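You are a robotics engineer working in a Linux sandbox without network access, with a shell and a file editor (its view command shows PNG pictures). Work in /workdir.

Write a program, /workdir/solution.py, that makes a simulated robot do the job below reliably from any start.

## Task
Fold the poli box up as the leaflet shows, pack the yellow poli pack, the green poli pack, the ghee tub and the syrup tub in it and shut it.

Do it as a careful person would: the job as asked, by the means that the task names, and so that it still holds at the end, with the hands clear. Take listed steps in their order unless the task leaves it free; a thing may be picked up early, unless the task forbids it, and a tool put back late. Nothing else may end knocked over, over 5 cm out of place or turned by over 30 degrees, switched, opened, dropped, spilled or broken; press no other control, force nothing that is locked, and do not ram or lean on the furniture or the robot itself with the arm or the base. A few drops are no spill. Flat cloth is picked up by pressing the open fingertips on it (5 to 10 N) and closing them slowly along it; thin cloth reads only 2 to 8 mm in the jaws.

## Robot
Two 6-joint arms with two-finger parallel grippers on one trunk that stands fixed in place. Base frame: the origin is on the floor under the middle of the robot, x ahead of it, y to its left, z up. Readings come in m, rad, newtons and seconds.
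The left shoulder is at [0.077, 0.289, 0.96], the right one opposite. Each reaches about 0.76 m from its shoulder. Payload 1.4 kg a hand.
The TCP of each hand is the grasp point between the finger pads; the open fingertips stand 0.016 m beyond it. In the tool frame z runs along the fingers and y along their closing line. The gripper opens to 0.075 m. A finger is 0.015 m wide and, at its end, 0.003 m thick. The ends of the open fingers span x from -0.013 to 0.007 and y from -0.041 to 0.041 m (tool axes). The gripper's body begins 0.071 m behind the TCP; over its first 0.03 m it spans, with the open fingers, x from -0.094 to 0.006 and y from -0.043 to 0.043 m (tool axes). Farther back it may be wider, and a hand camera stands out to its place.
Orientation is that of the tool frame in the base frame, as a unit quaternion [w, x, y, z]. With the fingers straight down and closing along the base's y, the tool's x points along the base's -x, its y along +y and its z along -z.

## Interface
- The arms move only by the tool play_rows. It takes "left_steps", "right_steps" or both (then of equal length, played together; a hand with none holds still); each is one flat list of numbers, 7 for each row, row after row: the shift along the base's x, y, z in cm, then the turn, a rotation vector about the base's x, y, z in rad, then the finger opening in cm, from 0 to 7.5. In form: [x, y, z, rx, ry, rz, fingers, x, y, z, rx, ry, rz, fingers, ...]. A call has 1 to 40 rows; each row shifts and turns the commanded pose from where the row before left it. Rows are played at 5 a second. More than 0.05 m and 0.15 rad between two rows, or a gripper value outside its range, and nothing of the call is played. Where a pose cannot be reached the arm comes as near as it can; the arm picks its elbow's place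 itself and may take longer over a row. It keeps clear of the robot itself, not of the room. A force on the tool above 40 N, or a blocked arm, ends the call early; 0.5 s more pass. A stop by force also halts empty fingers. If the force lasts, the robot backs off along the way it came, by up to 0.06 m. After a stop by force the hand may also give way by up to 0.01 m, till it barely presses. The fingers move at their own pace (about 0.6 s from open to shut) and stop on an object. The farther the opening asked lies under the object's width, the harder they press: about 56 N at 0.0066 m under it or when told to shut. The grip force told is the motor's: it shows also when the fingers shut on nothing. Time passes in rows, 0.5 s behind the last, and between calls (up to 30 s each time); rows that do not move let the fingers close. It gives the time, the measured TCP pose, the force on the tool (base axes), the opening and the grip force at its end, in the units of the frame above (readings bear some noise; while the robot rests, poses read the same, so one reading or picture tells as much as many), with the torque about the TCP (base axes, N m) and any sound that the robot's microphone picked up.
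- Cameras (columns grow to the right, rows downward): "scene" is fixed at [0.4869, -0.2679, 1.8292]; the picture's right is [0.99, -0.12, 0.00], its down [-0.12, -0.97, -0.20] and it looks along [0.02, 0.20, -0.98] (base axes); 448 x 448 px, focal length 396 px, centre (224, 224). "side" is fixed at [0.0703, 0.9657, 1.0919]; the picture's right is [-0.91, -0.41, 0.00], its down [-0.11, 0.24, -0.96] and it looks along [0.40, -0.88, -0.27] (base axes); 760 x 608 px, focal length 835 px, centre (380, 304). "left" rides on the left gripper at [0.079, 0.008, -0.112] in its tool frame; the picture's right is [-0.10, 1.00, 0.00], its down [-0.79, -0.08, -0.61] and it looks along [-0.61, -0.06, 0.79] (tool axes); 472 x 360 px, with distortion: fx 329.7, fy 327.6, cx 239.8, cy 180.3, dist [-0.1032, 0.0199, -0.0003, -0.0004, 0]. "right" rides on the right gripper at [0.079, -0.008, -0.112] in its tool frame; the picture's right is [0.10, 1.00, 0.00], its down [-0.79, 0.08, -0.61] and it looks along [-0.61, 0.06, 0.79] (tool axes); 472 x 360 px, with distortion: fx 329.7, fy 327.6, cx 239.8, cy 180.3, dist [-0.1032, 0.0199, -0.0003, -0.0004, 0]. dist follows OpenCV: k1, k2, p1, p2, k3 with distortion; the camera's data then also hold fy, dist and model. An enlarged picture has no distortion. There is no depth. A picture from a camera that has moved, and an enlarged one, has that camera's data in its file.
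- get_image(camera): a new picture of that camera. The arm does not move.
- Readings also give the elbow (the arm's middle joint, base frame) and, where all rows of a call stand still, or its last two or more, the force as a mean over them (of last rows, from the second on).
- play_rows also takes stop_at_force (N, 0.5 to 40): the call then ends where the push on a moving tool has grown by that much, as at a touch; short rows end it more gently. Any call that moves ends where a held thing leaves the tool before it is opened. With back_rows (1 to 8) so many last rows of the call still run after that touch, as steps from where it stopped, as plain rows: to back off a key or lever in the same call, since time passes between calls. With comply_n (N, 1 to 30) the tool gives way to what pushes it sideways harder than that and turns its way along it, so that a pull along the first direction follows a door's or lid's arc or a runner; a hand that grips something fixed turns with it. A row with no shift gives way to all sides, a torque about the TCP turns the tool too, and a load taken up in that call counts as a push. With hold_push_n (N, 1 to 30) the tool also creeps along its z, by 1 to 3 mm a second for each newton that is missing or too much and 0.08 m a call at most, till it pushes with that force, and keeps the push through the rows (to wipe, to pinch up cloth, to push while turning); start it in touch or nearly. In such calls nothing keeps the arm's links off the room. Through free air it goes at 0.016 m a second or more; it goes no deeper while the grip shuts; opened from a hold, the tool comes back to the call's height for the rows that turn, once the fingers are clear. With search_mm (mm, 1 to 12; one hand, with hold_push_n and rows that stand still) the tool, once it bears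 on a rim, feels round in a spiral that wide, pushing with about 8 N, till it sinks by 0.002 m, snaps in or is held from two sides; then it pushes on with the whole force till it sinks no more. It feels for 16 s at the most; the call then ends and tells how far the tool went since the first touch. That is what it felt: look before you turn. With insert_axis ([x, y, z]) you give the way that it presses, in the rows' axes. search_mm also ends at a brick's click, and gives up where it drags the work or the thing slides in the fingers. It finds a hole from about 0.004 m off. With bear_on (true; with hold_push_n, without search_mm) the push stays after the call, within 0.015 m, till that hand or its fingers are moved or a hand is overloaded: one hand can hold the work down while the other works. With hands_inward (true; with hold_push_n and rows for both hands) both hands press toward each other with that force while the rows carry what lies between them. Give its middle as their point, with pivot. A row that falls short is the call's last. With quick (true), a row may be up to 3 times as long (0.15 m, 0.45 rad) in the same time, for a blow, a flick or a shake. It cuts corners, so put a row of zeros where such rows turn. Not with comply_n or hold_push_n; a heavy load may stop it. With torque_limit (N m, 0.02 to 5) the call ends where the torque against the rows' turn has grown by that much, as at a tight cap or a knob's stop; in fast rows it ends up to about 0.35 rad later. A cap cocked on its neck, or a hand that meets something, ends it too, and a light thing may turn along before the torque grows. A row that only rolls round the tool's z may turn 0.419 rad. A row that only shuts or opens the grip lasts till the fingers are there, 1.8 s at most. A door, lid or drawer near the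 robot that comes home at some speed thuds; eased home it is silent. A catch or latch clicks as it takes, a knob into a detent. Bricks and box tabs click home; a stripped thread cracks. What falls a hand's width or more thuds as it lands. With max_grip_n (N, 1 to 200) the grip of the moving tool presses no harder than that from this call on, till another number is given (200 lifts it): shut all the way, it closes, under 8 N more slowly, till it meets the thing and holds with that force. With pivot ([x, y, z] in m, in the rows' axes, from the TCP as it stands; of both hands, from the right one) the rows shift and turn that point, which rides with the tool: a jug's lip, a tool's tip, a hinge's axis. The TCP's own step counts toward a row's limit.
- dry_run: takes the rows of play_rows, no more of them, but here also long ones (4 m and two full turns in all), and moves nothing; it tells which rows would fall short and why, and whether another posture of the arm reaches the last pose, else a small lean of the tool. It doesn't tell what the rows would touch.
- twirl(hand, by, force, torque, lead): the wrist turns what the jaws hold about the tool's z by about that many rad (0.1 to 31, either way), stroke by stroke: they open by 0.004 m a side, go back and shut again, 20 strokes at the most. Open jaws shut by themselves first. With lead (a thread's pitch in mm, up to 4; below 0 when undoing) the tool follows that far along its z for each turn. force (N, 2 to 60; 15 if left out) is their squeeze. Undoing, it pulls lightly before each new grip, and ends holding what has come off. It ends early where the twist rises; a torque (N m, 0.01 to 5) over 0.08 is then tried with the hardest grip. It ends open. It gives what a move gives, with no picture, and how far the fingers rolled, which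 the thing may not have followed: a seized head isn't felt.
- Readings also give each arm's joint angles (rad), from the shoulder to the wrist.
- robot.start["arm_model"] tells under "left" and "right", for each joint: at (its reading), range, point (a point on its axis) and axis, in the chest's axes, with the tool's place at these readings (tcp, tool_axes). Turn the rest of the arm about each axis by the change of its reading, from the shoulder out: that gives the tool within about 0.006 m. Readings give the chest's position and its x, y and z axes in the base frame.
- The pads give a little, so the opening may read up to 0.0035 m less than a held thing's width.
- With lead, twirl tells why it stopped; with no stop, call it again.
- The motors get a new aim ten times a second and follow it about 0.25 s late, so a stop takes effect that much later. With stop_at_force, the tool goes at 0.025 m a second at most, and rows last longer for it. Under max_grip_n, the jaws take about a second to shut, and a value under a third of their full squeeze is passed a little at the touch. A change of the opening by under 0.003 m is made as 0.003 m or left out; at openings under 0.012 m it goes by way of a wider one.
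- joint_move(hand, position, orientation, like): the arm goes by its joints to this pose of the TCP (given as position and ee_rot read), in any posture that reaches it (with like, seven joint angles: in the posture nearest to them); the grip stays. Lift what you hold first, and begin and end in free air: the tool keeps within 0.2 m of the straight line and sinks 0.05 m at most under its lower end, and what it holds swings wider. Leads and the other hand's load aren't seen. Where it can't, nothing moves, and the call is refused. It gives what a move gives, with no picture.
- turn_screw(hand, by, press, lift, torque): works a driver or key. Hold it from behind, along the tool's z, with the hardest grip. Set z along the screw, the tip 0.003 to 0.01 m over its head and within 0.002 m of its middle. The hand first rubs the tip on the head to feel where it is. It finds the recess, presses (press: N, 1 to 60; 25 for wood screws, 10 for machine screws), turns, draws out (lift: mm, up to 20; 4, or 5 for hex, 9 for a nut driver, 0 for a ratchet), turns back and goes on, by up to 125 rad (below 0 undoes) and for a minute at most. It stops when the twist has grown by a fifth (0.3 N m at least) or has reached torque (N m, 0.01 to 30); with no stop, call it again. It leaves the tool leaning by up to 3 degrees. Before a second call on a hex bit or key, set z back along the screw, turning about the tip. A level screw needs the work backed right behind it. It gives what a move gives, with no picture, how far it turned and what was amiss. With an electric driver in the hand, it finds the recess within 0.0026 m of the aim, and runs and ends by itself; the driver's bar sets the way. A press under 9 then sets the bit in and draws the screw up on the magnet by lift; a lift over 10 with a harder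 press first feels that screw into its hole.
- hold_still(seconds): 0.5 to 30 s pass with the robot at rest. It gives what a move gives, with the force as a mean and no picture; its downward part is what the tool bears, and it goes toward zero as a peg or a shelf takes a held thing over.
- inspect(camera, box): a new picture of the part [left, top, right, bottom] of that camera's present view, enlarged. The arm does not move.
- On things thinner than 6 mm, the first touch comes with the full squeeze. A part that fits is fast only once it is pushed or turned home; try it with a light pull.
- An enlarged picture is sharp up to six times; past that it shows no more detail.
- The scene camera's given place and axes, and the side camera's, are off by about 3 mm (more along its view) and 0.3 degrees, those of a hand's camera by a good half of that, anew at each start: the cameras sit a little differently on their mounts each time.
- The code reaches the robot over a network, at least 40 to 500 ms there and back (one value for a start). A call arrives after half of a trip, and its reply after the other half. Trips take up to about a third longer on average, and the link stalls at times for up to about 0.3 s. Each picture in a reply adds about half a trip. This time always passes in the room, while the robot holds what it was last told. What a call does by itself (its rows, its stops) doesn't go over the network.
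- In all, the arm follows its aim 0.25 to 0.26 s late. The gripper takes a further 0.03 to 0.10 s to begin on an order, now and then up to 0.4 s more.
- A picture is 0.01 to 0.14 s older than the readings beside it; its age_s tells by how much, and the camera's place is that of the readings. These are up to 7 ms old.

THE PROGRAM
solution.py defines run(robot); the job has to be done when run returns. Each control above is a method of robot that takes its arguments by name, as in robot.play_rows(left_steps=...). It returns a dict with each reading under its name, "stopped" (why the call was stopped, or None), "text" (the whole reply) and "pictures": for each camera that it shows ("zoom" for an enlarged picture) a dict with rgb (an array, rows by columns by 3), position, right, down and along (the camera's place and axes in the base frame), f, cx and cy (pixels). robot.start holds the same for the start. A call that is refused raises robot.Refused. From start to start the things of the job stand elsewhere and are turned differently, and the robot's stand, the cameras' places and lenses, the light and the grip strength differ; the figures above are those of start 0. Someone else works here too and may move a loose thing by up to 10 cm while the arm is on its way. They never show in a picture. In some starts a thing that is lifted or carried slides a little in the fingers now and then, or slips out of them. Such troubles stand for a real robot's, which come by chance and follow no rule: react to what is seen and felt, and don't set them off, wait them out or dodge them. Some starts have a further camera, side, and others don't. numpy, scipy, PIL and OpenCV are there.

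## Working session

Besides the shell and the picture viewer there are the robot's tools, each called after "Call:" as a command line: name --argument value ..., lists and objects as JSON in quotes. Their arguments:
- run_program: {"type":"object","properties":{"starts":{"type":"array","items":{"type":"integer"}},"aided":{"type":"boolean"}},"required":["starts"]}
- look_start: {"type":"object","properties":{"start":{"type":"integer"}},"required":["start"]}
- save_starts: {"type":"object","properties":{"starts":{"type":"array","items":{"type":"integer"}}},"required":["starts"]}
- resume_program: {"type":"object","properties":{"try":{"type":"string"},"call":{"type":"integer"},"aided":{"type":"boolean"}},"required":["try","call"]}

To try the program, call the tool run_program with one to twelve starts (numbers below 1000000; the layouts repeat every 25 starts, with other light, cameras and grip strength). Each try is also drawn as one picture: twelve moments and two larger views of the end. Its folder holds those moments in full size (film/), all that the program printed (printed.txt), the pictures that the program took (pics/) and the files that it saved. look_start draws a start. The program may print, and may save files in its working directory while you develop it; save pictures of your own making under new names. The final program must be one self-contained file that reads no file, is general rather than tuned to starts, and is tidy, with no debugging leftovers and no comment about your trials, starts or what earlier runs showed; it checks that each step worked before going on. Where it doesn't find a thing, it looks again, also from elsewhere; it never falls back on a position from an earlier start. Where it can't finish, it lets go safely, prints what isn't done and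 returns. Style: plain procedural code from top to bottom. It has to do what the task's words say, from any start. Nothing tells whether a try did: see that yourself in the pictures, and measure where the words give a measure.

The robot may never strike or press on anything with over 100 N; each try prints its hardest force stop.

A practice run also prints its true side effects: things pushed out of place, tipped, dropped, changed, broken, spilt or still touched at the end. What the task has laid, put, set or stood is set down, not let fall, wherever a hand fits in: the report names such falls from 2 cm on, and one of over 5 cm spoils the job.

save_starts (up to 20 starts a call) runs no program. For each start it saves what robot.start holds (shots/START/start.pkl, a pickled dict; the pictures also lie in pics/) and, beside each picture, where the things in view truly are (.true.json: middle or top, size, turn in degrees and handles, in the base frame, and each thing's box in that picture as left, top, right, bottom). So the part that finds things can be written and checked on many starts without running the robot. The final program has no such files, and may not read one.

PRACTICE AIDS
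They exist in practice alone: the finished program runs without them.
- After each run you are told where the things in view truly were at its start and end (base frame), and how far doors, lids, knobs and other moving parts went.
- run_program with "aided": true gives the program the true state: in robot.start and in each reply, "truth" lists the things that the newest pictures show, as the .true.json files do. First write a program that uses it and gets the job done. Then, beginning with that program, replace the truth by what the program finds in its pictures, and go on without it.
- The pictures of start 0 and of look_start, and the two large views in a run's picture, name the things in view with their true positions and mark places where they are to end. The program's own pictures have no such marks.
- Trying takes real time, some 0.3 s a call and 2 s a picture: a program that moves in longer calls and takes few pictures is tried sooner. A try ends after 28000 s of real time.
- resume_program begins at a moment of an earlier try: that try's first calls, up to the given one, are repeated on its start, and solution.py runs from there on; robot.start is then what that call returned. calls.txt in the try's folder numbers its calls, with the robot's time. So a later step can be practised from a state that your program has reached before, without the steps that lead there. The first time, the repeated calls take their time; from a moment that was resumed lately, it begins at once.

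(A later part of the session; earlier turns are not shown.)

```bash
cd /workdir && cat dev/10_geom.py dev/20_arm.py
```

```text
import numpy as np
import cv2
from scipy import ndimage
from scipy.spatial.transform import Rotation

MM = 0.001
HANDS = ("left", "right")
EX, EY, EZ = np.eye(3)
TABLE = 0.74
DOWN = np.diag([-1.0, 1.0, -1.0])
S = {}  # all that is known of the robot and the room


class Trouble(Exception):
    """The job cannot go on."""


# ---------------------------------------------------------------- geometry

def unit(v):
    return np.asarray(v, float) / np.linalg.norm(v)


def rot(v):
    return cv2.Rodrigues(np.asarray(v, float))[0]


def turn(axis, degrees):
    return rot(np.asarray(axis, float) * np.radians(degrees))


def rotvec(R):
    return Rotation.from_matrix(R).as_rotvec()


def from_quat(q):
    return Rotation.from_quat([q[1], q[2], q[3], q[0]]).as_matrix()


# ---------------------------------------------------------------- the blank
# Box frame: X across, Y from the front wall to the lid, Z up from the table; lengths in mm.

CARD = 3.0


def mirrored(points):
    return [(-x, y) for x, y in points[::-1]]


def both_halves(points):
    return points + mirrored(points)


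SIDE = [(91.5, -94), (139.6, -94), (139.6, 94), (91.5, 94)]
FRONT_EAR = [(94.8, -93.3), (94.8, -153), (127.5, -153), (137.7, -133), (137.7, -93.3)]
BACK_EAR = [(137.7, 93.3), (137.7, 128.5), (127.5, 148.3), (94.8, 148.3), (94.8, 93.3)]
WING = [(87, 151), (95, 153), (103, 158.5), (111, 167), (119, 179.5), (127, 195), (127, 305.4), (87, 321)]
# name: parent, point on the crease, axis of folding, outline (anticlockwise)
PANELS = {
    "base": (None, (0, 96.5), -EX, both_halves([(91.5, -96.5), (91.5, 96.5)])),
    "left side": ("base", (-91.5, 0), EY, mirrored(SIDE)),
    "right side": ("base", (91.5, 0), -EY, SIDE),
    "left front ear": ("left side", (0, -93.3), -EX, mirrored(FRONT_EAR)),
    "right front ear": ("right side", (0, -93.3), -EX, FRONT_EAR),
    "left back ear": ("left side", (0, 93.3), EX, mirrored(BACK_EAR)),
    "right back ear": ("right side", (0, 93.3), EX, BACK_EAR),
    "front wall": ("base", (0, -96.5), -EX, both_halves([(92.9, -144.5), (92.9, -96.5)])),
    "wall top": ("front wall", (0, -144.5), -EX, both_halves([(88.6, -151.5), (89, -144.5)])),
    "inner wall": ("wall top", (0, -151.5), -EX, both_halves(
        [(32.5, -198), (34, -201), (66, -201), (67.5, -198), (85.8, -198), (88.6, -151.5)])),
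    "back wall": ("base", (0, 96.5), EX, both_halves([(91.5, 96.5), (91.5, 144.6)])),
    "lid": ("back wall", (0, 144.6), EX, both_halves([(87, 144.6), (87, 327.6)])),
    "left lid wing": ("lid", (-87, 0), EY, mirrored(WING)),
    "right lid wing": ("lid", (87, 0), -EY, WING),
    "lid flap": ("lid", (0, 327.6), EX, both_halves([(82, 327.6), (70.6, 367.5)])),
}
SLOTS = [[(x - 18.5, -92.7), (x - 18.5, -88), (x + 18.5, -88), (x + 18.5, -92.7)] for x in (-50.5, 50.5)]


def panel_frames(angles):
    """For each panel (R, t), which takes its points from the flat blank to the folded box."""
    frames = {}
    for name, (parent, point, axis, _) in PANELS.items():
        R, t = frames.get(parent, (np.eye(3), np.zeros(3)))
        M, p = turn(axis, angles[name]), np.array([*point, CARD / 2])
        frames[name] = (R @ M, R @ (p - M @ p) + t)
    return frames


def to_world(points, box=None):
    x, y, z, yaw = S["box"] if box is None else box
    return np.asarray(points, float) * MM @ rot(EZ * yaw).T + [x, y, z]


def to_box(points):
    return (np.asarray(points, float) - S["box"][:3]) @ box_axes() / MM


def box_axes():
    return rot(EZ * S["box"][3])


def along_outline(outline, step):
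    """Points along a polygon and the outward normals there."""
    points, normals = [], []
    outline = np.array(outline, float)
    for a, b in zip(outline, np.roll(outline, -1, 0)):
        length = np.linalg.norm(b - a)
        if length > 6:
            n = max(1, int(length / step))
            points += [a + (b - a) * (k + 0.5) / n for k in range(n)]
            normals += [np.array([b[1] - a[1], a[0] - b[0]]) / length] * n
    return np.array(points), np.array(normals)


def within(outline, points):
    shape = np.array(outline, np.float32)
    return np.array([cv2.pointPolygonTest(shape, (float(x), float(y)), False) >= 0 for x, y in points])


def flat_edges():
    """Points and normals along the cut edges of the flat blank."""
    points, normals = [], []
    for _, _, _, outline in PANELS.values():
        p, n = along_outline(outline, 4)
        free = ~np.any([within(panel[3], p + n) for panel in PANELS.values()], 0)
        points.append(p[free])
        normals.append(n[free])
    for slot in SLOTS:
        p, n = along_outline(slot, 2)
        points.append(p)
        normals.append(n)
    points, normals = np.vstack(points), np.vstack(normals)
    return np.c_[points, np.full(len(points), CARD)], np.c_[normals, np.zeros(len(points))]


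# ---------------------------------------------------------------- the arms
# A pose is (place of the TCP, tool axes, opening in mm, force and moment that the tool exerts), all as they truly are.

JOINTS = [0, 1, 3, 4, 5, 6]
TIP = 16.0  # mm from the TCP to the fingertips
UPPER_ARM, FOREARM, WRIST_LENGTH, ELBOW_OFFSET = 0.264, 0.2523, 0.074, 0.24
WRIST = np.array([-0.044, 0.0, -0.1663])  # where the last two axes meet, in the tool frame
LINK_WEIGHTS = np.array([0.0, 13.7, 9.8, 4.4, 3.9, 6.9])
STIFFNESS = np.array([80.0, 80.0, 80.0, 10.0, 10.0, 10.0])
FRICTION = np.radians(0.22)  # how far a joint trails its command
LOAD_FLEX = np.radians([0, 0.01, 0.1, 0.6, 0.6, 0])  # how far a link gives beyond its motor, per N m
NO_LOAD = np.zeros(6)
# joint offsets, joint flex per N m, shift and turn of the camera on its mount
ARM_GUESS = np.r_[np.zeros(6), np.radians([0, 0.07, 0.3, 0.7, 0.65, 0]), np.zeros(6)]
ARM_DOUBT = np.r_[np.radians([1, 1.5, 1.5, 2, 2, 3]), np.radians([1e-3, 0.04, 0.12, 0.35, 0.3, 1e-3]),
                  [0.0015] * 3, [0.003] * 3]


def forward(hand, q):
    """The tool's place and axes, and the joints' points and axes, at one or many sets of joint angles."""
    foot, side = S["feet"][hand]
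    yaw, lean, bend, pitch, sway, roll = np.moveaxis(q, -1, 0)[..., None]
    h, a = np.cos(yaw) * EX + np.sin(side * yaw) * EY, np.cos(yaw) * EY - np.sin(side * yaw) * EX
    pitch = lean + bend + pitch
    upper, fore, d = (np.sin(t) * h + np.cos(t) * EZ for t in (lean, lean + bend - ELBOW_OFFSET, pitch))
    n = np.sin(pitch) * EZ - np.cos(pitch) * h
    z = np.sin(sway) * d + side * np.cos(sway) * a
    y = np.sin(sway) * a - side * np.cos(sway) * d
    c, s = np.cos(roll), np.sin(side * roll)
    R = np.stack([s * y - c * n, c * y + s * n, z], -1)
    points = foot + np.cumsum(np.stack([0 * h, 0.02 * h, UPPER_ARM * upper, FOREARM * fore, WRIST_LENGTH * d, 0 * h], -2), -2)
    return points[..., 5, :] - R @ WRIST, R, points, np.stack([side * EZ + 0 * h, a, a, a, -side * n, side * z], -2)


def inverse(hand, p, R):
    """Joint angles for one or many tool poses, and the room (rad) left to the joints' ends."""
    foot, side = S["feet"][hand]
    z = R[..., 2]
    wrist = p + R @ WRIST
    h = (wrist - foot) * [1, 1, 0]
    h /= np.linalg.norm(h, axis=-1, keepdims=True)
    a = np.cross(EZ, h)
    pitch = np.arctan2((z * h).sum(-1), z[..., 2]) % (2 * np.pi)
    d = np.sin(pitch)[..., None] * h + np.cos(pitch)[..., None] * EZ
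    shoulder, knuckle = foot + 0.02 * h, wrist - WRIST_LENGTH * d
    v = knuckle - shoulder
    span = np.linalg.norm(v, axis=-1)
    lean = np.arctan2((v * h).sum(-1), v[..., 2]) - np.arccos(
        np.clip((span ** 2 + UPPER_ARM ** 2 - FOREARM ** 2) / (2 * span * UPPER_ARM), -1, 1))
    bend = np.arccos(np.clip((span ** 2 - UPPER_ARM ** 2 - FOREARM ** 2) / (2 * UPPER_ARM * FOREARM), -1, 1))
    n = np.cross(d, a)
    roll = np.arctan2((R[..., 1] * n).sum(-1), -(R[..., 0] * n).sum(-1))
    q = np.stack([side * np.arctan2(h[..., 1], h[..., 0]), lean, bend + ELBOW_OFFSET, pitch - lean - bend - ELBOW_OFFSET,
                  np.pi / 2 - side * np.arcsin(np.clip((z * a).sum(-1), -1, 1)), side * roll], -1)
    room = np.minimum(q - S["ranges"][hand][:, 0], S["ranges"][hand][:, 1] - q).min(-1)
    return q, np.minimum(room, (UPPER_ARM + FOREARM - span) * 8)


def jacobian(hand, q):
    p, _, points, axes = forward(hand, q)
    return np.concatenate([np.cross(axes, p[..., None, :] - points), axes], -1)


def joint_errors(hand, q, load=NO_LOAD, cal=None):
    """By how much the joints truly stand beyond their readings."""
    cal = S["cal"][hand] if cal is None else cal
    p, R, points, axes = forward(hand, q)
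    centres = np.vstack([(points[:4] + points[1:5]) / 2, points[5] + np.outer([0.035, 0.065], R[:, 2])])
    moments = np.cumsum((centres * LINK_WEIGHTS[:, None])[::-1], 0)[::-1]
    weights = np.cumsum(LINK_WEIGHTS[::-1])[::-1]
    torques = (np.cross(moments - points * weights[:, None], -EZ) * axes).sum(1)
    return cal[:6] + cal[6:12] * torques - LOAD_FLEX * (np.c_[np.cross(axes, p - points), axes] @ load)


def joints(hand, reply=None):
    return np.array((reply or S["reply"])[hand + "_joint angles"])[JOINTS]


def read_pose(hand):
    return np.array(S["reply"][hand + "_position"]), from_quat(S["reply"][hand + "_ee_rot"])


def gap(hand):
    return S["reply"][hand + "_finger_gap"] / MM


def felt(hand):
    """The force and moment that the tool exerts, from how far the joints stay behind their commands."""
    q = joints(hand)
    J = jacobian(hand, q)
    torques = STIFFNESS * (inverse(hand, *S["sent"][hand])[0] - q - S["lead"][hand])
    scale = np.diag([1, 1, 1, 0.05, 0.05, 0.05]) * 20
    A = J @ scale / (STIFFNESS * FRICTION)[:, None]
    return scale @ np.linalg.solve(A.T @ A + np.eye(6), A.T @ (torques / (STIFFNESS * FRICTION)))


def true_pose(hand):
    q = joints(hand)
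    return (*forward(hand, q + joint_errors(hand, q, felt(hand)))[:2], gap(hand), NO_LOAD)


def rebase(hand):
    """Take up the robot's own view that the hand is commanded to where it stands."""
    S["sent"][hand], S["lead"][hand] = read_pose(hand), np.zeros(6)
    S["aim"][hand] = true_pose(hand)


def begin(robot):
    start = robot.start
    S.update(robot=robot, reply=start, feet={}, ranges={}, cal={}, aim={}, sent={}, lead={}, unsure=set())
    for hand in HANDS:
        model = start["arm_model"][hand]
        S["feet"][hand] = np.add(start["chest position"], [*model["point"][0][:2], 0]), model["axis"][0][2]
        S["ranges"][hand] = np.array(model["range"])[JOINTS]
        S["cal"][hand] = ARM_GUESS.copy()
        rebase(hand)


def between(a, b, s):
    """The pose at the fraction s of the way from a to b."""
    return a[0] + (b[0] - a[0]) * s, rot(rotvec(b[1] @ a[1].T) * s) @ a[1], a[2] + (b[2] - a[2]) * s, a[3] + (b[3] - a[3]) * s


def line(a, b, step=35.0, rows=1):
    """Rows from pose a to pose b, at most step mm apart."""
    angle = np.linalg.norm(rotvec(b[1] @ a[1].T))
    n = int(np.ceil(max(rows, np.linalg.norm(b[0] - a[0]) / (step * MM), angle / min(0.12, step * 0.012),
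                        np.linalg.norm(b[3][:3] - a[3][:3]) / 1.5)))
    return [between(a, b, (k + 1) / n) for k in range(n)]


def play(paths, **options):
    """Move the hands through poses, one a row. Gives the reason if the move was cut short."""
    count = max(len(path) for path in paths.values())
    for first in range(0, count, 40):
        steps = {}
        for hand, path in paths.items():
            (p0, R0), flat = S["sent"][hand], []
            q = inverse(hand, *S["aim"][hand][:2])[0]
            for k in range(first, min(first + 40, count)):
                p, R, opening, load = S["aim"][hand] = path[min(k, len(path) - 1)]
                before, q = q, inverse(hand, p, R)[0]
                S["lead"][hand] = np.clip(S["lead"][hand] + 2 * (q - before), -FRICTION, FRICTION)
                command = q - joint_errors(hand, q, load) + jacobian(hand, q) @ load / STIFFNESS + S["lead"][hand]
                command = np.clip(command, S["ranges"][hand][:, 0] + [0, 0, 0.3, 0, 0, 0], S["ranges"][hand][:, 1])
                p, R = forward(hand, command)[:2]
                shift, spin = p - p0, rotvec(R @ R0.T)
                shift *= min(1.0, 0.049 / (np.linalg.norm(shift) + 1e-9))
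                spin *= min(1.0, 0.148 / (np.linalg.norm(spin) + 1e-9))
                flat += [*(shift * 100), *spin, np.clip(opening / 10, 0, 7.5)]
                p0, R0 = p0 + shift, rot(spin) @ R0
            S["sent"][hand] = p0, R0
            steps[hand + "_steps"] = [float(v) for v in flat]
        S["reply"] = S["robot"].play_rows(**steps, **options)
        if S["reply"]["stopped"] or "hand out of reach" in S["reply"]["text"]:
            for hand in paths:
                opening = S["aim"][hand][2]
                rebase(hand)
                S["unsure"].add(hand)
                S["aim"][hand] = (*S["aim"][hand][:2], opening, NO_LOAD)
            print("short:", [l[-150:] for l in S["reply"]["text"].splitlines() if "reach" in l or "stopped" in l])
            return S["reply"]["stopped"] or "out of reach"
    return None


def move(hand, *poses, step=35.0, rows=1, **options):
    path, last = [], S["aim"][hand]
    for pose in poses:
        path += line(last, pose, step, rows)
        last = pose
    return play({hand: path}, **options)


def tool(point, axes, opening, at=(0, 0, TIP), force=(0, 0, 0), moment=(0, 0, 0)):
    """The pose that has the tool's point `at` (mm) at `point` and exerts a force there; all else in the box frame."""
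    B, arm = box_axes(), axes @ np.asarray(at, float)
    load = np.r_[B @ force, B @ (np.cross(arm * MM, force) + moment)]
    return to_world(np.asarray(point, float) - arm), B @ axes, float(opening), load


def heading(hand, p):
    v = p - S["feet"][hand][0]
    return np.degrees(np.arctan2(v[1], v[0]))


def pose_at(hand, q, opening):
    return (*forward(hand, q)[:2], opening, NO_LOAD)


def swing(hand, q0, q1, opening):
    """Rows that turn the joints evenly from q0 to q1."""
    way = np.linalg.norm(forward(hand, q0)[0] - forward(hand, q1)[0])
    n = int(np.ceil(max(way / 0.03, np.abs(q1 - q0).sum() / 0.16, np.abs(q1 - q0).max() / 0.1, 1)))
    return [pose_at(hand, q0 + (q1 - q0) * (k + 1) / n, opening) for k in range(n)]


def raised(pose, height):
    return pose[0] + EZ * max(0.0, TABLE + height * MM - pose[0][2]), pose[1], pose[2], NO_LOAD
```

```bash
cd /workdir && cat dev/25_plan.py
```

```text
# ---------------------------------------------------------------- keeping clear
# The arms are modelled as balls, obstacles as convex solids (A, b), which hold the points x with A x <= b.

# x, y, z and radius in the tool frame (mm); a finger's y counts from its pad
FINGER_BALLS = np.array([
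    (-1, 2, 11, 5), (3, 3, -2, 5), (-17, 3, -1, 6), (2, 5, -20, 7), (-31, 5, -19, 8), (0, 7, -40, 9), (-24, 7, -42, 12),
    (-48, 7, -36, 10), (-70, 8, -52, 11), (-88, 9, -58, 11), (-6, 11, -60, 14)], float)
HAND_BALLS = np.array([
    (-10, 30, -80, 20), (-10, -30, -80, 20), (-80, 32, -76, 22), (-80, -32, -76, 22), (-44, 24, -80, 24), (-44, -24, -80, 24),
    (-44, 0, -118, 33), (-74, 0, -98, 20), (88, 0, -113, 24), (48, 0, -119, 12), (12, 0, -124, 12)], float)
RADII = MM * np.r_[FINGER_BALLS[:, 3], FINGER_BALLS[:, 3], HAND_BALLS[:, 3], 35, 38, 50, [36] * 6]
TIP_BALLS = [0, len(FINGER_BALLS)]
BIG_BALLS = np.r_[TIP_BALLS, 6, 6 + len(FINGER_BALLS), np.flatnonzero(RADII > 0.0125)]
FRONT_BALLS = np.arange(2 * len(FINGER_BALLS) + len(HAND_BALLS))
PARKED = np.array([-0.5, -0.55, 1.28, 1.45, np.pi / 2, 0.0])


def other(hand):
    return HANDS[1 - HANDS.index(hand)]


def block(centre, axes, half):
    A = np.vstack([axes.T, -axes.T])
    return A, A @ centre + np.r_[half, half]


SHELF = block(np.array([0.06, 0, 0.841]), np.eye(3), [0.12, 0.438, 0.063])


def slab(name, frames):
    """A panel of the box as an obstacle."""
    outline = cv2.convexHull(np.array(PANELS[name][3], np.float32))[:, 0].astype(float)
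    sides = np.roll(outline, -1, 0) - outline
    A = np.vstack([np.c_[sides[:, 1], -sides[:, 0], 0 * sides[:, 0]] / np.linalg.norm(sides, axis=1)[:, None], EZ, -EZ])
    b = np.r_[(A[:-2, :2] * outline).sum(1), CARD, 0] * MM
    R, t = frames[name]
    A = A @ (box_axes() @ R).T
    return A, b + A @ to_world(t)


def panels(skip=(), **changes):
    """The raised panels as obstacles."""
    frames = panel_frames({**S["angles"], **changes})
    return [slab(name, frames) for name, (R, t) in frames.items() if name not in skip and (R[2, 2] < 0.99 or t[2] > 8)]


def sweeping(states, touched=(), skip=()):
    """The panels as obstacles that change from pose to pose; the fingers may meet those that are touched."""
    frames = [panel_frames({**S["angles"], **state}) for state in states]
    raised = [name for name in PANELS if name not in skip and any(f[name][0][2, 2] < 0.99 or f[name][1][2] > 8 for f in frames)]
    slabs = {name: [np.array(a) for a in zip(*(slab(name, f) for f in frames))] for name in raised}
    return [(A, b[:, None], 2 * len(FINGER_BALLS) * (name in touched)) for name, (A, b) in slabs.items()]


def balls(hand, q, opening):
    """The middles of the arm's balls, at one or many sets of joint angles."""
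    p, R, points, axes = forward(hand, q)
    finger = FINGER_BALLS[:, :3] + np.asarray(opening, float)[..., None, None] / 2 * EY
    local = np.concatenate([finger, finger * [1, -1, 1], HAND_BALLS[:, :3] + 0 * finger[..., :1, :]], -2) * MM
    elbow, knuckle, wrist = (points[..., k, :] for k in (2, 3, 4))
    above = np.cross(knuckle - elbow, axes[..., 1, :]) / FOREARM
    links = [wrist, wrist - S["feet"][hand][1] * 0.066 * axes[..., 4, :], knuckle + 0.15 * (wrist - knuckle)]
    links += [knuckle + (elbow - knuckle) * s + 0.018 * above for s in (0.15, 0.3, 0.45, 0.6, 0.8, 1)]
    return np.concatenate([p[..., None, :] + local @ np.swapaxes(R, -1, -2), np.stack(links, -2)], -2), points


def distance(middles, solid):
    A, b, first = (*solid, 0)[:3]
    return ((middles[..., first:, :] @ A.swapaxes(-1, -2) - b).max(-1) - RADII[first:]).min(-1)


def stacked(paths):
    return [np.array([[pose[k] for pose in path] for path in paths]) for k in range(4)]


def assess(hand, paths, solids):
    """For paths of equal length: the least clearance (mm), and the balls as they stand and as they are commanded."""
    return assess_stacked(hand, *stacked(paths), solids)


def assess_stacked(hand, p, R, opening, load, solids):
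    q, room = inverse(hand, p, R)
    command = q + (jacobian(hand, q) @ load[..., None])[..., 0] / STIFFNESS
    room = np.minimum(room, np.minimum(command - S["ranges"][hand][:, 0], S["ranges"][hand][:, 1] - command).min(-1))
    (middles, points), (sent, _) = balls(hand, q, opening), balls(hand, command, opening)
    gaps = [(room - 0.03) * 0.25, (room > 0.03) - 0.5, np.delete(middles[..., 2] - RADII, TIP_BALLS, -1).min(-1) - TABLE + 0.012]
    gaps.append(2 * (0.1 - np.linalg.norm(forward(hand, command)[0] - p, axis=-1)))
    gaps += [distance(middles, solid) for solid in (SHELF, *S["room"].values(), *solids)] + [distance(sent, SHELF) - 0.012]
    upper_arm = np.stack([points[..., 1, :] + (points[..., 2, :] - points[..., 1, :]) * s for s in (-0.15, 0.1, 0.35, 0.6)], -2)
    own = np.linalg.norm(middles[..., FRONT_BALLS, None, :] - upper_arm[..., None, :, :], axis=-1).min(-1)
    gaps.append((own - RADII[FRONT_BALLS]).min(-1) - 0.05)
    return np.min([g.min(1) for g in gaps], 0) / MM, np.concatenate([middles, sent], 1)


def apart(one, many):
    """The least distance (mm) between the balls of one path and those of each of many paths."""
    a, b = one[:, BIG_BALLS].reshape(-1, 3), many[:, :, BIG_BALLS]
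    d = np.sqrt(np.maximum((a * a).sum(1) + (b * b).sum(-1)[..., None] - 2 * b @ a.T, 0)) - np.tile(RADII[BIG_BALLS], len(one))
    return (d.min(-1) - RADII[BIG_BALLS]).min((1, 2)) / MM


def rank(options, solids, enough=20):
    """Options are (cost, hand, path, details). Gives those that are clear, best first, with merit and balls."""
    ranked = []
    for hand in HANDS:
        own = [option for option in options if option[1] == hand]
        if own:
            gaps, middles = assess(hand, [option[2] for option in own], solids)
            ranked += [(min(g, enough) - option[0], option, m) for g, m, option in zip(gaps, middles, own) if g > 0]
    return sorted(ranked, key=lambda entry: -entry[0])


def choose(works, holds):
    """The best pair of ranked options, one for each hand, in which the arms keep apart and the blank does not spin."""
    best = (-np.inf, None, None)
    for hand in HANDS:
        partners = [entry for entry in holds if entry[1][1] != hand]
        if not partners:
            continue
        merits, middles = np.array([entry[0] for entry in partners]), np.array([entry[2] for entry in partners])
        for merit, option, own in [entry for entry in works if entry[1][1] == hand][:40]:
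            twist = np.abs([np.cross(p - middles[:, 0, 0], load[:3])[:, 2] + load[5] for p, _, _, load in option[2]]).max(0)
            total = merit + merits - 40 * np.maximum(twist - 0.2, 0)
            fit = np.flatnonzero((twist < 0.5) & (total + 30 > best[0]))[:250]
            if len(fit):
                gaps = apart(own, middles[fit])
                total = np.where(gaps > 0, total[fit] + np.minimum(gaps, 30), -np.inf)
                if total.max() > best[0]:
                    best = total.max(), option, partners[fit[total.argmax()]][1]
    return best


def plan(job):
    """A job gives options for the working hand and for the holding one, each with their obstacles."""
    works, obstacles, holds, hold_obstacles, *shapes = job()
    if shapes and elbow_room(S["box"][None], swept(shapes))[0] < 3:
        return -np.inf, None, None
    ranked = rank(works, obstacles)
    if not ranked:
        return -np.inf, None, None
    return choose(ranked, rank(holds, hold_obstacles)) if holds else (ranked[0][0] + 50, ranked[0][1], None)


def travel(hand, pose, height=90, solids=None, **options):
    """Go up, across by the joints, and down to a pose, by the lowest way that is clear."""
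    start = S["aim"][hand]
    rest = assess(other(hand), [[S["aim"][other(hand)]]], [])[1]
    solids = panels() if solids is None and "box" in S else solids or []
    best = (-np.inf, None)
    for lift in (height, height + 50, height + 110, height + 170):
        q0, q1 = (np.clip(inverse(hand, *raised(a, lift)[:2])[0], *S["ranges"][hand].T) for a in (start, pose))
        middle = (q0 + q1) / 2
        for via in (middle, middle - [0, 0.35, 0, -0.2, 0, 0], (middle + PARKED) / 2):
            across = swing(hand, q0, via, pose[2]) + swing(hand, via, q1, pose[2])
            middles = balls(hand, inverse(hand, *(np.array([a[k] for a in across]) for k in (0, 1)))[0], [a[2] for a in across])[0]
            clear = min(min(distance(middles, solid).min() for solid in (SHELF, *S["room"].values(), *solids)) / MM,
                        apart(middles, rest)[0], ((middles[..., 2] - RADII).min() - TABLE) / MM - 25, 25)
            if clear > best[0] + 2:
                best = clear, line(start, pose_at(hand, q0, start[2])) + across
            if clear >= 25:
                break
        if best[0] >= 25:
            break
    if best[0] < 5:
        print("tight travel", hand, best[0])
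    return play({hand: best[1] + line(best[1][-1], pose, 25)}, **options)


def park(hand):
    """Lift the hand and put it out of the way."""
    travel(hand, pose_at(hand, PARKED, S["aim"][hand][2]), 130)
    if hand in S["unsure"]:
        p, R = S["sent"][hand]
        S["reply"] = S["robot"].joint_move(hand=hand, position=p.tolist(), like=S["reply"][hand + "_joint angles"],
                                           orientation=np.roll(Rotation.from_matrix(R).as_quat(), 1).tolist())
        S["unsure"].discard(hand)


def retract():
    """Draw both hands up from wherever they are, and turn them aside."""
    paths = {}
    for hand in HANDS:
        high = np.r_[joints(hand)[0], PARKED[1:]]
        paths[hand] = swing(hand, joints(hand), high, 75.0) + swing(hand, high, PARKED, 75.0)
    if play(paths):
        for hand in HANDS:
            park(hand)
```

```bash
cd /workdir && cat dev/30_see.py dev/40_cal.py dev/42_room.py
```

```text
# ---------------------------------------------------------------- pictures

def camera_of(picture):
    cam = dict(picture)
    cam["position"] = np.array(picture["position"], float)
    cam["axes"] = Rotation.from_matrix(np.array([picture[k] for k in ("right", "down", "along")], float).T).as_matrix()
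    return cam


def moved(cam, M, t):
    return dict(cam, position=M @ cam["position"] + t, axes=M @ cam["axes"])


def nudged(cam, v):
    """The camera shifted and turned by v, in its own axes."""
    return dict(cam, position=cam["position"] + cam["axes"] @ v[:3], axes=cam["axes"] @ rot(v[3:]))


def project(cam, points):
    """Pixel indices of points; those far outside the view land outside the picture."""
    d = (points - cam["position"]) @ cam["axes"]
    depth = np.maximum(d[..., 2], 0.005)
    x, y = d[..., 0] / depth, d[..., 1] / depth
    if cam.get("dist") is not None:
        r2 = np.minimum(x * x + y * y, 1.6)
        gain = 1 + cam["dist"][0] * r2 + cam["dist"][1] * r2 * r2
        x, y = x * gain, y * gain
    return np.stack([cam["f"] * x + cam["cx"] - 0.5, cam.get("fy", cam["f"]) * y + cam["cy"] - 0.5], -1)


def sample(image, uv):
    return ndimage.map_coordinates(image, [uv[..., 1], uv[..., 0]], order=1)


def gripper_parts(opening):
    """Corners (tool frame, mm) of convex pieces that make up the gripper."""
    parts = []
    for s in (-1, 1):
        g = opening / 2
        parts.append([(x, s * (g + y), z) for x, y, z in (
            (-8, 0, 16), (6, 0, 16), (-8, 3, 16), (6, 3, 16), (-56, 0, -37), (-56, 16, -37),
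            (8, 0, -71), (8, 26, -71), (-94, 0, -71), (-94, 26, -71), (-94, 0, -58), (-94, 26, -58))])
    parts.append([(x, y, z) for x in (-94, 8) for y in (-52, 52) for z in (-71, -100)])
    return [np.array(part, float) for part in parts]


def paint(mask, cam, corners):
    """Mark what a convex thing covers in a picture."""
    points = np.vstack([np.linspace(a, b, 4) for a in corners for b in corners])
    points = points[(points - cam["position"]) @ cam["axes"][:, 2] > 0.012]
    if len(points) > 2:
        hull = cv2.convexHull(np.clip(project(cam, points), -3000, 3000).astype(np.int32))
        cv2.fillConvexPoly(mask, hull, 1)


def hand_picture(hand):
    """A picture of a hand's camera, placed by the readings, with its own fingers masked."""
    cam = camera_of(S["robot"].get_image(camera=hand)["pictures"][hand])
    p, R = read_pose(hand)
    mask = np.zeros(cam["rgb"].shape[:2], np.uint8)
    for part in gripper_parts(gap(hand)):
        paint(mask, cam, p + part * MM @ R.T)
    cam.update(hand=hand, q=joints(hand), tool=(p, R), hidden=cv2.dilate(mask, np.ones((15, 15))) > 0)
    return cam


def corrected(cam, cal=None):
    """A camera put where it truly is."""
    if "hand" in cam:
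        cal = S["cal"][cam["hand"]] if cal is None else cal
        p0, R0 = cam["tool"]
        p1, R1 = forward(cam["hand"], cam["q"] + joint_errors(cam["hand"], cam["q"], cal=cal))[:2]
        return nudged(moved(cam, R1 @ R0.T, p1 - R1 @ R0.T @ p0), cal[12:])
    return nudged(cam, S["cal"]["scene"] if cal is None else cal)


def scene_picture(points=None):
    """A picture of the scene camera, enlarged to the given points."""
    if points is None:
        cam = camera_of(S["robot"].get_image(camera="scene")["pictures"]["scene"])
    else:
        uv = project(S["scene"], points)
        size = S["scene"]["rgb"].shape[0]
        half = int(np.clip((uv.max(0) - uv.min(0)).max() / 2 + 6, size / 12, size / 2))
        u, v = np.clip((uv.max(0) + uv.min(0)) / 2, half, size - half).astype(int).tolist()
        reply = S["robot"].inspect(camera="scene", box=[u - half, v - half, u + half, v + half])
        cam = camera_of(reply["pictures"]["zoom"])
    cam["hidden"] = np.zeros(cam["rgb"].shape[:2], bool)
    return cam


def slopes(cam, blur=0.8):
    """The gradient of the logarithm of the blue channel, in which card stands out against wood."""
    gy, gx = np.gradient(ndimage.gaussian_filter(np.log(cam["rgb"][..., 2].astype(np.float32) + 20), blur))
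    gx[cam["hidden"]] = gy[cam["hidden"]] = 0
    return gx, gy


PLAN = (0.0, -0.8, 0.003, 334, 534)  # the table plan: x and y of its corner, m a cell, cells along x and y


def plan_points(z):
    x, y = np.meshgrid(np.arange(PLAN[3]), np.arange(PLAN[4]), indexing="ij")
    return np.stack([PLAN[0] + x * PLAN[2], PLAN[1] + y * PLAN[2], np.full(x.shape, z)], -1)


def plan_view(cam, z):
    """The picture laid on the level plane at height z."""
    uv = project(cam, plan_points(z)).astype(np.float32)
    return cv2.remap(np.ascontiguousarray(cam["rgb"]), uv[..., 0], uv[..., 1], cv2.INTER_LINEAR).astype(np.float32)


def find_blank(cam, table):
    """Search the whole table for the flat blank's outline. Gives its pose and how well it fits."""
    view = plan_view(cam, table + CARD * MM)
    pale = ndimage.gaussian_filter(np.log((view[..., 2] + 8) / (view[..., 0] + 8)) + 0.4 * np.log(view[..., 1] + 8), 0.7)
    dark = ndimage.binary_dilation(view.max(2) < 40, iterations=1)
    gx, gy = np.gradient(pale)
    weight = ~dark / np.sqrt(gx ** 2 + gy ** 2 + 0.04 ** 2)
    gx, gy = (np.pad(g * weight, 140).astype(np.float32) for g in (gx, gy))
    points, normals = flat_edges()
    best = (-1.0, None)
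    for degrees in np.arange(-180, 180, 2.0):
        M = turn(EZ, degrees)
        cells, n = np.round(points @ M.T * MM / PLAN[2]).astype(int) + 140, normals @ M.T
        score = 0
        for g, k in ((gx, 0), (gy, 1)):
            kernel = np.zeros((281, 281), np.float32)
            np.add.at(kernel, (cells[:, 0], cells[:, 1]), -n[:, k])
            score = score + cv2.matchTemplate(g, kernel, cv2.TM_CCORR)
        i, j = np.unravel_index(score.argmax(), score.shape)
        if score[i, j] > best[0]:
            best = score[i, j], np.array([PLAN[0] + i * PLAN[2], PLAN[1] + j * PLAN[2], table, np.radians(degrees)])
    return best[1], best[0] / len(points)


# ---------------------------------------------------------------- calibration on the flat blank

def edge_normals(cam, points, normals):
    """Pixels of edge points, and the unit normals of the edges in the picture."""
    uv = project(cam, points)
    out = project(cam, points + normals * MM) - uv
    tangent = project(cam, points + np.cross(normals, EZ) * MM) - uv
    across = np.c_[tangent[:, 1], -tangent[:, 0]]
    across *= np.sign((across * out).sum(1))[:, None] / (np.linalg.norm(across, axis=1)[:, None] + 1e-9)
    return uv, across


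def fit_blank(cam, reach, doubt):
    """Turn and shift a camera till the flat blank's edges fall on those in its picture.

    Gives the camera, the information matrix of its pose and the number of edge points that were found.
    """
    points, normals = S["flat edges"]
    points, normals = to_world(points), normals @ box_axes().T
    d = (points - cam["position"]) @ cam["axes"]
    seen = (d[:, 2] > 0.03) & (np.linalg.norm(d, axis=1) < 1.5 * d[:, 2])
    points, normals = points[seen], normals[seen]
    gx, gy = slopes(cam)
    wide_x, wide_y = slopes(cam, 1.7)
    size = np.array(gx.shape[::-1])
    uv, across = edge_normals(cam, points, normals)
    centre, span = np.array([cam["cx"], cam["cy"]]), np.arange(-reach, reach + 1, 2)
    shifts = np.stack(np.meshgrid(span, span), -1).reshape(-1, 2)
    best = (-1e9, 0.0, (0, 0))
    for roll in np.radians(np.arange(-(reach // 6), reach // 6 + 1)) * ("hand" in cam):
        px = np.round((uv - centre) @ rot(EZ * roll)[:2, :2].T + centre + shifts[:, None]).astype(int)
        inside = ((px >= 0) & (px < size)).all(-1)
        px[~inside] = 0
        fall = -(wide_x[px[..., 1], px[..., 0]] * across[:, 0] + wide_y[px[..., 1], px[..., 0]] * across[:, 1])
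        score = (np.clip(fall, -0.02, 0.04) * inside).sum(1)
        best = max(best, (score.max(), roll, tuple(shifts[score.argmax()])))
    v = np.array([0, 0, 0, best[2][1] / cam["f"], -best[2][0] / cam["f"], -best[1]])
    prior = np.diag(np.asarray(doubt) ** -2.0)
    for width in (8, 6, 4, 3, 2, 2):
        uv, across = edge_normals(nudged(cam, v), points, normals)
        offsets = np.arange(-width, width + 0.1, 0.25)
        probe = uv[:, None] + offsets[:, None] * across[:, None]
        fall = -(sample(gx, probe) * across[:, :1] + sample(gy, probe) * across[:, 1:])
        peak = fall.argmax(1)
        found = (fall.max(1) > 0.025) & (peak > 0) & (peak < len(offsets) - 1)
        J = np.stack([((project(nudged(cam, v + e * 1e-4), points) - uv) * across).sum(1) / 1e-4 for e in np.eye(6)], 1)
        step = np.zeros(6)
        for _ in range(5):
            weight = found / (1 + ((offsets[peak] - J @ step) / (width / 4)) ** 2)
            information = J.T @ (J * weight[:, None])
            step = np.linalg.solve(information + prior, J.T @ (weight * offsets[peak]) - prior @ v)
        v += step
    return nudged(cam, v), information, int((weight > 0.4).sum())


def in_box_frame(cam, box):
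    R = rot(EZ * box[3])
    return R.T @ (cam["position"] - box[:3]), R.T @ cam["axes"]


def sight_blank(cam, reach):
    """Measure where a camera stands to the blank, and keep that for the calibration."""
    fitted, information, count = fit_blank(corrected(cam), reach, [0.01] * 3 + [0.06] * 3)
    if count < 50:
        return False
    slack = np.diag(np.array([0.0005] * 3 + [0.0018] * 3) ** 2) * ("hand" in cam)
    spread = np.linalg.inv(information + np.eye(6) * 1e-3) + slack
    bare = {k: cam[k] for k in ("position", "axes", "hand", "q", "tool") if k in cam}
    S["sights"].append((bare, in_box_frame(fitted, S["box"]), np.linalg.cholesky(np.linalg.inv(spread)).T))
    return True


def solve_calibration():
    """The errors of the arms and cameras and the blank's pose that explain all sights best."""
    slots = {"left": np.arange(18), "right": np.arange(18, 36), "scene": np.arange(36, 42)}
    guess = np.r_[ARM_GUESS, ARM_GUESS, np.zeros(6), S["box"][:2], TABLE, S["box"][3]]
    doubt = np.r_[ARM_DOUBT, ARM_DOUBT, 0.003, 0.003, 0.006, [0.005] * 3, 0.1, 0.1, 0.002, 0.5]
    x = np.r_[S["cal"]["left"], S["cal"]["right"], S["cal"]["scene"], S["box"]]

    def miss(x, cam, seen, scale):
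        p, R = in_box_frame(corrected(cam, x[slots[cam.get("hand", "scene")]]), x[42:])
        return scale @ np.r_[seen[1].T @ (p - seen[0]), rotvec(seen[1].T @ R)]

    for _ in range(3):
        A, b = np.diag(doubt ** -2.0), (guess - x) / doubt ** 2
        for sight in S["sights"]:
            r, J = miss(x, *sight), np.zeros((6, len(x)))
            for k in np.r_[slots[sight[0].get("hand", "scene")], 42:46]:
                J[:, k] = (miss(x + np.eye(len(x))[k] * 1e-5, *sight) - r) / 1e-5
            weight = 1 / (1 + r @ r / 60)
            A, b = A + weight * J.T @ J, b - weight * J.T @ r
        x = x + np.linalg.solve(A, b)
    S["cal"].update({name: x[index] for name, index in slots.items()})
    S["box"] = x[42:]
    return [float(np.linalg.norm(miss(x, *sight))) for sight in S["sights"]]


CAMERA = np.array([79.0, 0.0, -112.0])


def calibrate(hand, count):
    """Look at the blank from poses that differ in all joints."""
    rng, poses = np.random.default_rng(0), []
    for _ in range(1500):
        target = to_world([rng.uniform(-90, 90), rng.uniform(-130, 60), 0])
        R = (turn(EZ, heading(hand, target)) @ turn(EY, rng.uniform(-50, 15)) @ turn(EX, rng.uniform(-35, 35))
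             @ turn(EZ, rng.uniform(-90, 90)) @ DOWN)
        look = R @ unit([-0.4, 0, 0.9])
        eye = target - look * rng.uniform(0.21, 0.30)
        p = eye - R @ CAMERA * MM
        if look[2] > -0.7 or eye[0] < 0.23 or p[0] < 0.25 or p[2] < TABLE + 0.085:
            continue
        q, room = inverse(hand, p, R)
        if room > 0.05 and abs(q[5]) < 1.7 and abs(q[3]) < 1.4 and q[2] > 0.45 and assess(hand, [[(p, R, 75.0, NO_LOAD)]], [])[0] > 20:
            poses.append((q, p, R))
        if len(poses) == 50:
            break
    chosen = poses[:1]
    while len(chosen) < min(count, len(poses)):
        chosen.append(max(poses, key=lambda a: min(np.linalg.norm((a[0] - b[0]) * [2, 2, 1, 2, 2, 1]) for b in chosen)))
    for k, (q, p, R) in enumerate(sorted(chosen, key=lambda a: a[0][5])):
        travel(hand, (p, R, 75.0, NO_LOAD), 130 if k == 0 else 0)
        if sight_blank(hand_picture(hand), 36 if k < 2 else 18):
            misses = solve_calibration()
    print(hand, np.round(misses[-count:]))



# ---------------------------------------------------------------- the room

LEAFLET = np.array([0.21, 0.185, 0.258])  # half its width, and how far back and up its sheet slopes


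def robot_mask(cam, reply):
    """What the robot covers in a picture of the scene camera."""
    mask = np.zeros(cam["rgb"].shape[:2], np.uint8)
    paint(mask, cam, np.array([(x, y, z) for x in (-0.06, 0.18) for y in (-0.44, 0.44) for z in (0.779, 0.9)]))
    for hand in HANDS:
        middles, points = balls(hand, joints(hand, reply), reply[hand + "_finger_gap"] / MM)
        upper_arm = np.linspace(points[1] - 0.05 * EZ, points[2], 9)
        for middle, radius in zip([*middles, *upper_arm], [*RADII, *[0.05] * 9]):
            size = (radius + 0.012) * cam["f"] / ((middle - cam["position"]) @ cam["axes"][:, 2])
            cv2.circle(mask, project(cam, middle).round().astype(int).tolist(), int(size) + 1, 1, -1)
    return mask > 0


def cells(points):
    """Indices of points in the table plan."""
    index = np.round((np.asarray(points)[..., :2] - PLAN[:2]) / PLAN[2]).astype(int)
    return tuple(np.moveaxis(np.clip(index, 0, np.array(PLAN[3:]) - 1), -1, 0))


def fill(outlines):
    """The cells of the table plan within polygons."""
    mask = np.zeros(PLAN[3:], np.uint8)
    for outline in outlines:
        cv2.fillPoly(mask, [np.round((np.asarray(outline)[:, :2] - PLAN[:2]) / PLAN[2]).astype(np.int32)[:, ::-1].copy()], 1)
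    return mask > 0


def largest(mask):
    labels = ndimage.label(mask)[0]
    return mask & (labels == np.argmax(np.r_[0, np.bincount(labels.ravel())[1:]]))


def rectangle(mask):
    """The middle, the axes and the half sizes of the least rectangle about cells of the plan."""
    middle, size, degrees = cv2.minAreaRect((np.argwhere(mask) * PLAN[2] + PLAN[:2]).astype(np.float32))
    return np.array([*middle, TABLE]), turn(EZ, degrees), np.array(size) / 2


def find_leaflet(cams, blank):
    """The middle of the foot of the leaflet's sheet and the way it faces, or None."""
    def rim(out):
        u, v = np.linspace(-0.95, 0.95, 14), np.linspace(0.05, 0.7, 6)
        sides = [np.c_[0 * v + sign * (1 + out), v, v] for sign in (-1, 1)]
        return np.vstack([np.c_[u, 0 * u - out, 0 * u + max(0, -out)], *sides]) * LEAFLET

    u, v = (g.ravel() for g in np.meshgrid(np.linspace(-0.8, 0.8, 6), [0.2, 0.45, 0.7]))
    inner, outer = np.vstack([rim(-0.025), rim(-0.06), np.c_[u, v, v] * LEAFLET]), np.vstack([rim(0.03), rim(0.12)])
    maps = []
    for cam in cams:
        rgb = cam["rgb"].astype(np.float32) / S["paper"]
        white = (rgb[..., 2] > 0.9 * rgb[..., 0]) & (rgb.min(2) > 0.55)
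        white = ndimage.gaussian_filter(ndimage.binary_closing(white, iterations=2) * 2.0 - 1, 1.2)
        own = np.zeros(white.shape, np.uint8)
        cv2.fillConvexPoly(own, cv2.convexHull(project(cam, plan_points(TABLE)[blank]).astype(np.int32)), 1)
        maps.append(np.where(cam["hidden"], 0, np.where(own, -1, white)))
    white = np.pad(np.sum(maps, 0) / np.maximum(np.sum(np.array(maps) != 0, 0), 1), 1)

    def score(poses):
        c, s = np.cos(poses[:, 2:]), np.sin(poses[:, 2:])
        total = 0
        for sign, P in ((1, inner), (-1, outer)):
            world = np.stack([poses[:, :1] + c * P[:, 0] - s * P[:, 1], poses[:, 1:2] + s * P[:, 0] + c * P[:, 1], TABLE + P[:, 2] + 0 * c], -1)
            px = np.clip(project(cams[0], world).round().astype(int) + 1, 0, len(white) - 1)
            total = total + sign * white[px[..., 1], px[..., 0]].sum(1)
        return total

    poses = np.mgrid[0.25:1.0:0.02, -0.5:0.8:0.02, -2.2:0.3:0.08].reshape(3, -1).T
    for step in (0.005, 0.002, 0.002):
        poses = poses[score(poses).argmax()] + np.mgrid[-3:4, -3:4, -3:4].reshape(3, -1).T * step * np.array([1, 1, 4])
    scores = score(poses)
    return poses[scores.argmax()] if scores.max() > 30 else None


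def read_room(cams):
    """From pictures of the flat blank on its table: where the table is, and what stands on it."""
    blank = fill([to_world(np.c_[panel[3], np.zeros(len(panel[3]))]) for panel in PANELS.values()])
    views = np.array([plan_view(cam, TABLE) for cam in cams])
    seen = np.array([plan_view(dict(cam, rgb=~cam["hidden"] * np.float32(1)), TABLE) > 0.99 for cam in cams])
    view = ndimage.gaussian_filter(np.where(seen[-1, ..., None], views[-1], views[0]), (1, 1, 0)) + 4
    seen = seen.any(0)
    S["paper"] = np.median(view[blank & seen], 0)
    tint = np.log(view[..., ::2] / view[..., 1:2])
    ring = ndimage.binary_dilation(blank, iterations=12) & ~ndimage.binary_dilation(blank, iterations=3) & seen
    wood = np.median(tint[ring & (tint[..., 0] - tint[..., 1] > np.log(S["paper"][0] / S["paper"][2]) + 0.12)], 0)
    table = seen & (np.abs(tint - wood) < [0.11, 0.13]).all(-1) & (view[..., 1] > 0.22 * S["paper"][1])
    table = ndimage.binary_opening(table | ndimage.binary_dilation(blank, iterations=2), iterations=2)
    labels = ndimage.label(table)[0]
    table &= np.bincount(labels.ravel())[labels] > 2500
    sure = table & ~ndimage.binary_dilation(blank, iterations=3) | ndimage.binary_erosion(blank, iterations=12)
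    top = fill([cv2.convexHull((np.argwhere(sure) * PLAN[2] + PLAN[:2]).astype(np.float32))[:, 0]])
    teal = seen & top & (tint[..., 0] - np.log(S["paper"][0] / S["paper"][1]) < -0.3)
    S["tray"] = rectangle(teal & ndimage.binary_fill_holes(largest(ndimage.binary_closing(teal, iterations=3))))
    middle, axes, half = S["tray"]
    S["room"] = {"tray": block(middle, axes, [*half, 0.04])}
    feet = [middle + np.array([(1, 1), (1, -1), (-1, -1), (-1, 1)]) * half @ axes[:, :2].T]
    leaflet = find_leaflet(cams, blank)
    if leaflet is not None:
        foot, M = np.array([*leaflet[:2], TABLE]), rot(EZ * leaflet[2])
        A, b = block(foot + M @ (LEAFLET * [0, 0.5, 0.5]), M, LEAFLET * [1, 0.55, 0.53])
        face = M @ unit([0, -LEAFLET[2], LEAFLET[1]])
        S["room"]["leaflet"] = np.vstack([A, face]), np.r_[b, face @ foot + 0.005]
        feet.append(foot + np.array([(1, 0, 0), (1, 1, 0), (-1, 1, 0), (-1, 0, 0)]) * LEAFLET @ M.T)
    things = ndimage.binary_opening(top & seen & ~table & (np.abs(tint - wood) > 0.2).any(-1), iterations=5)
    trunk = np.linalg.norm(plan_points(0), axis=-1) < 0.11
    S["free"] = ndimage.distance_transform_edt(~(fill(feet) | things | trunk)) * PLAN[2] / MM
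    S["top"] = ndimage.distance_transform_edt(top) * PLAN[2] / MM
    return table, things, feet


def outline_points(angles, names=PANELS, step=15):
    """Points along the edges of the panels, in the box frame."""
    frames, points = panel_frames(angles), []
    for name in names:
        flat = np.vstack([along_outline(PANELS[name][3], step)[0], PANELS[name][3]])
        points.append(np.c_[flat, np.full(len(flat), CARD / 2)] @ frames[name][0].T + frames[name][1])
    return np.vstack(points)


def swept(states):
    return np.vstack([outline_points({**S["angles"], **state}, step=25) for state in states])


def placed(points, boxes):
    """Points of the box frame in the base frame, for each of many poses of the box."""
    c, s, (x, y, z) = np.cos(boxes[:, 3:]), np.sin(boxes[:, 3:]), np.asarray(points, float).T * MM
    return np.stack([c * x - s * y, s * x + c * y, z + 0 * c], -1) + boxes[:, None, :3]


def elbow_room(boxes, points):
    """How far (mm) the box's points keep from all things, and its base from the table's edge, at many poses."""
    world = placed(points, boxes)
    gaps = [S["free"][cells(world[:, points[:, 2] < 45])].min(1)]
    for A, b in (SHELF, *S["room"].values()):
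        gaps.append((world @ A.T - b).max(-1).min(1) / MM)
    gaps.append(S["top"][cells(placed([(x, y, 0) for x in (-60, 60) for y in (-60, 60)], boxes))].min(1))
    return np.min(gaps, 0)
```

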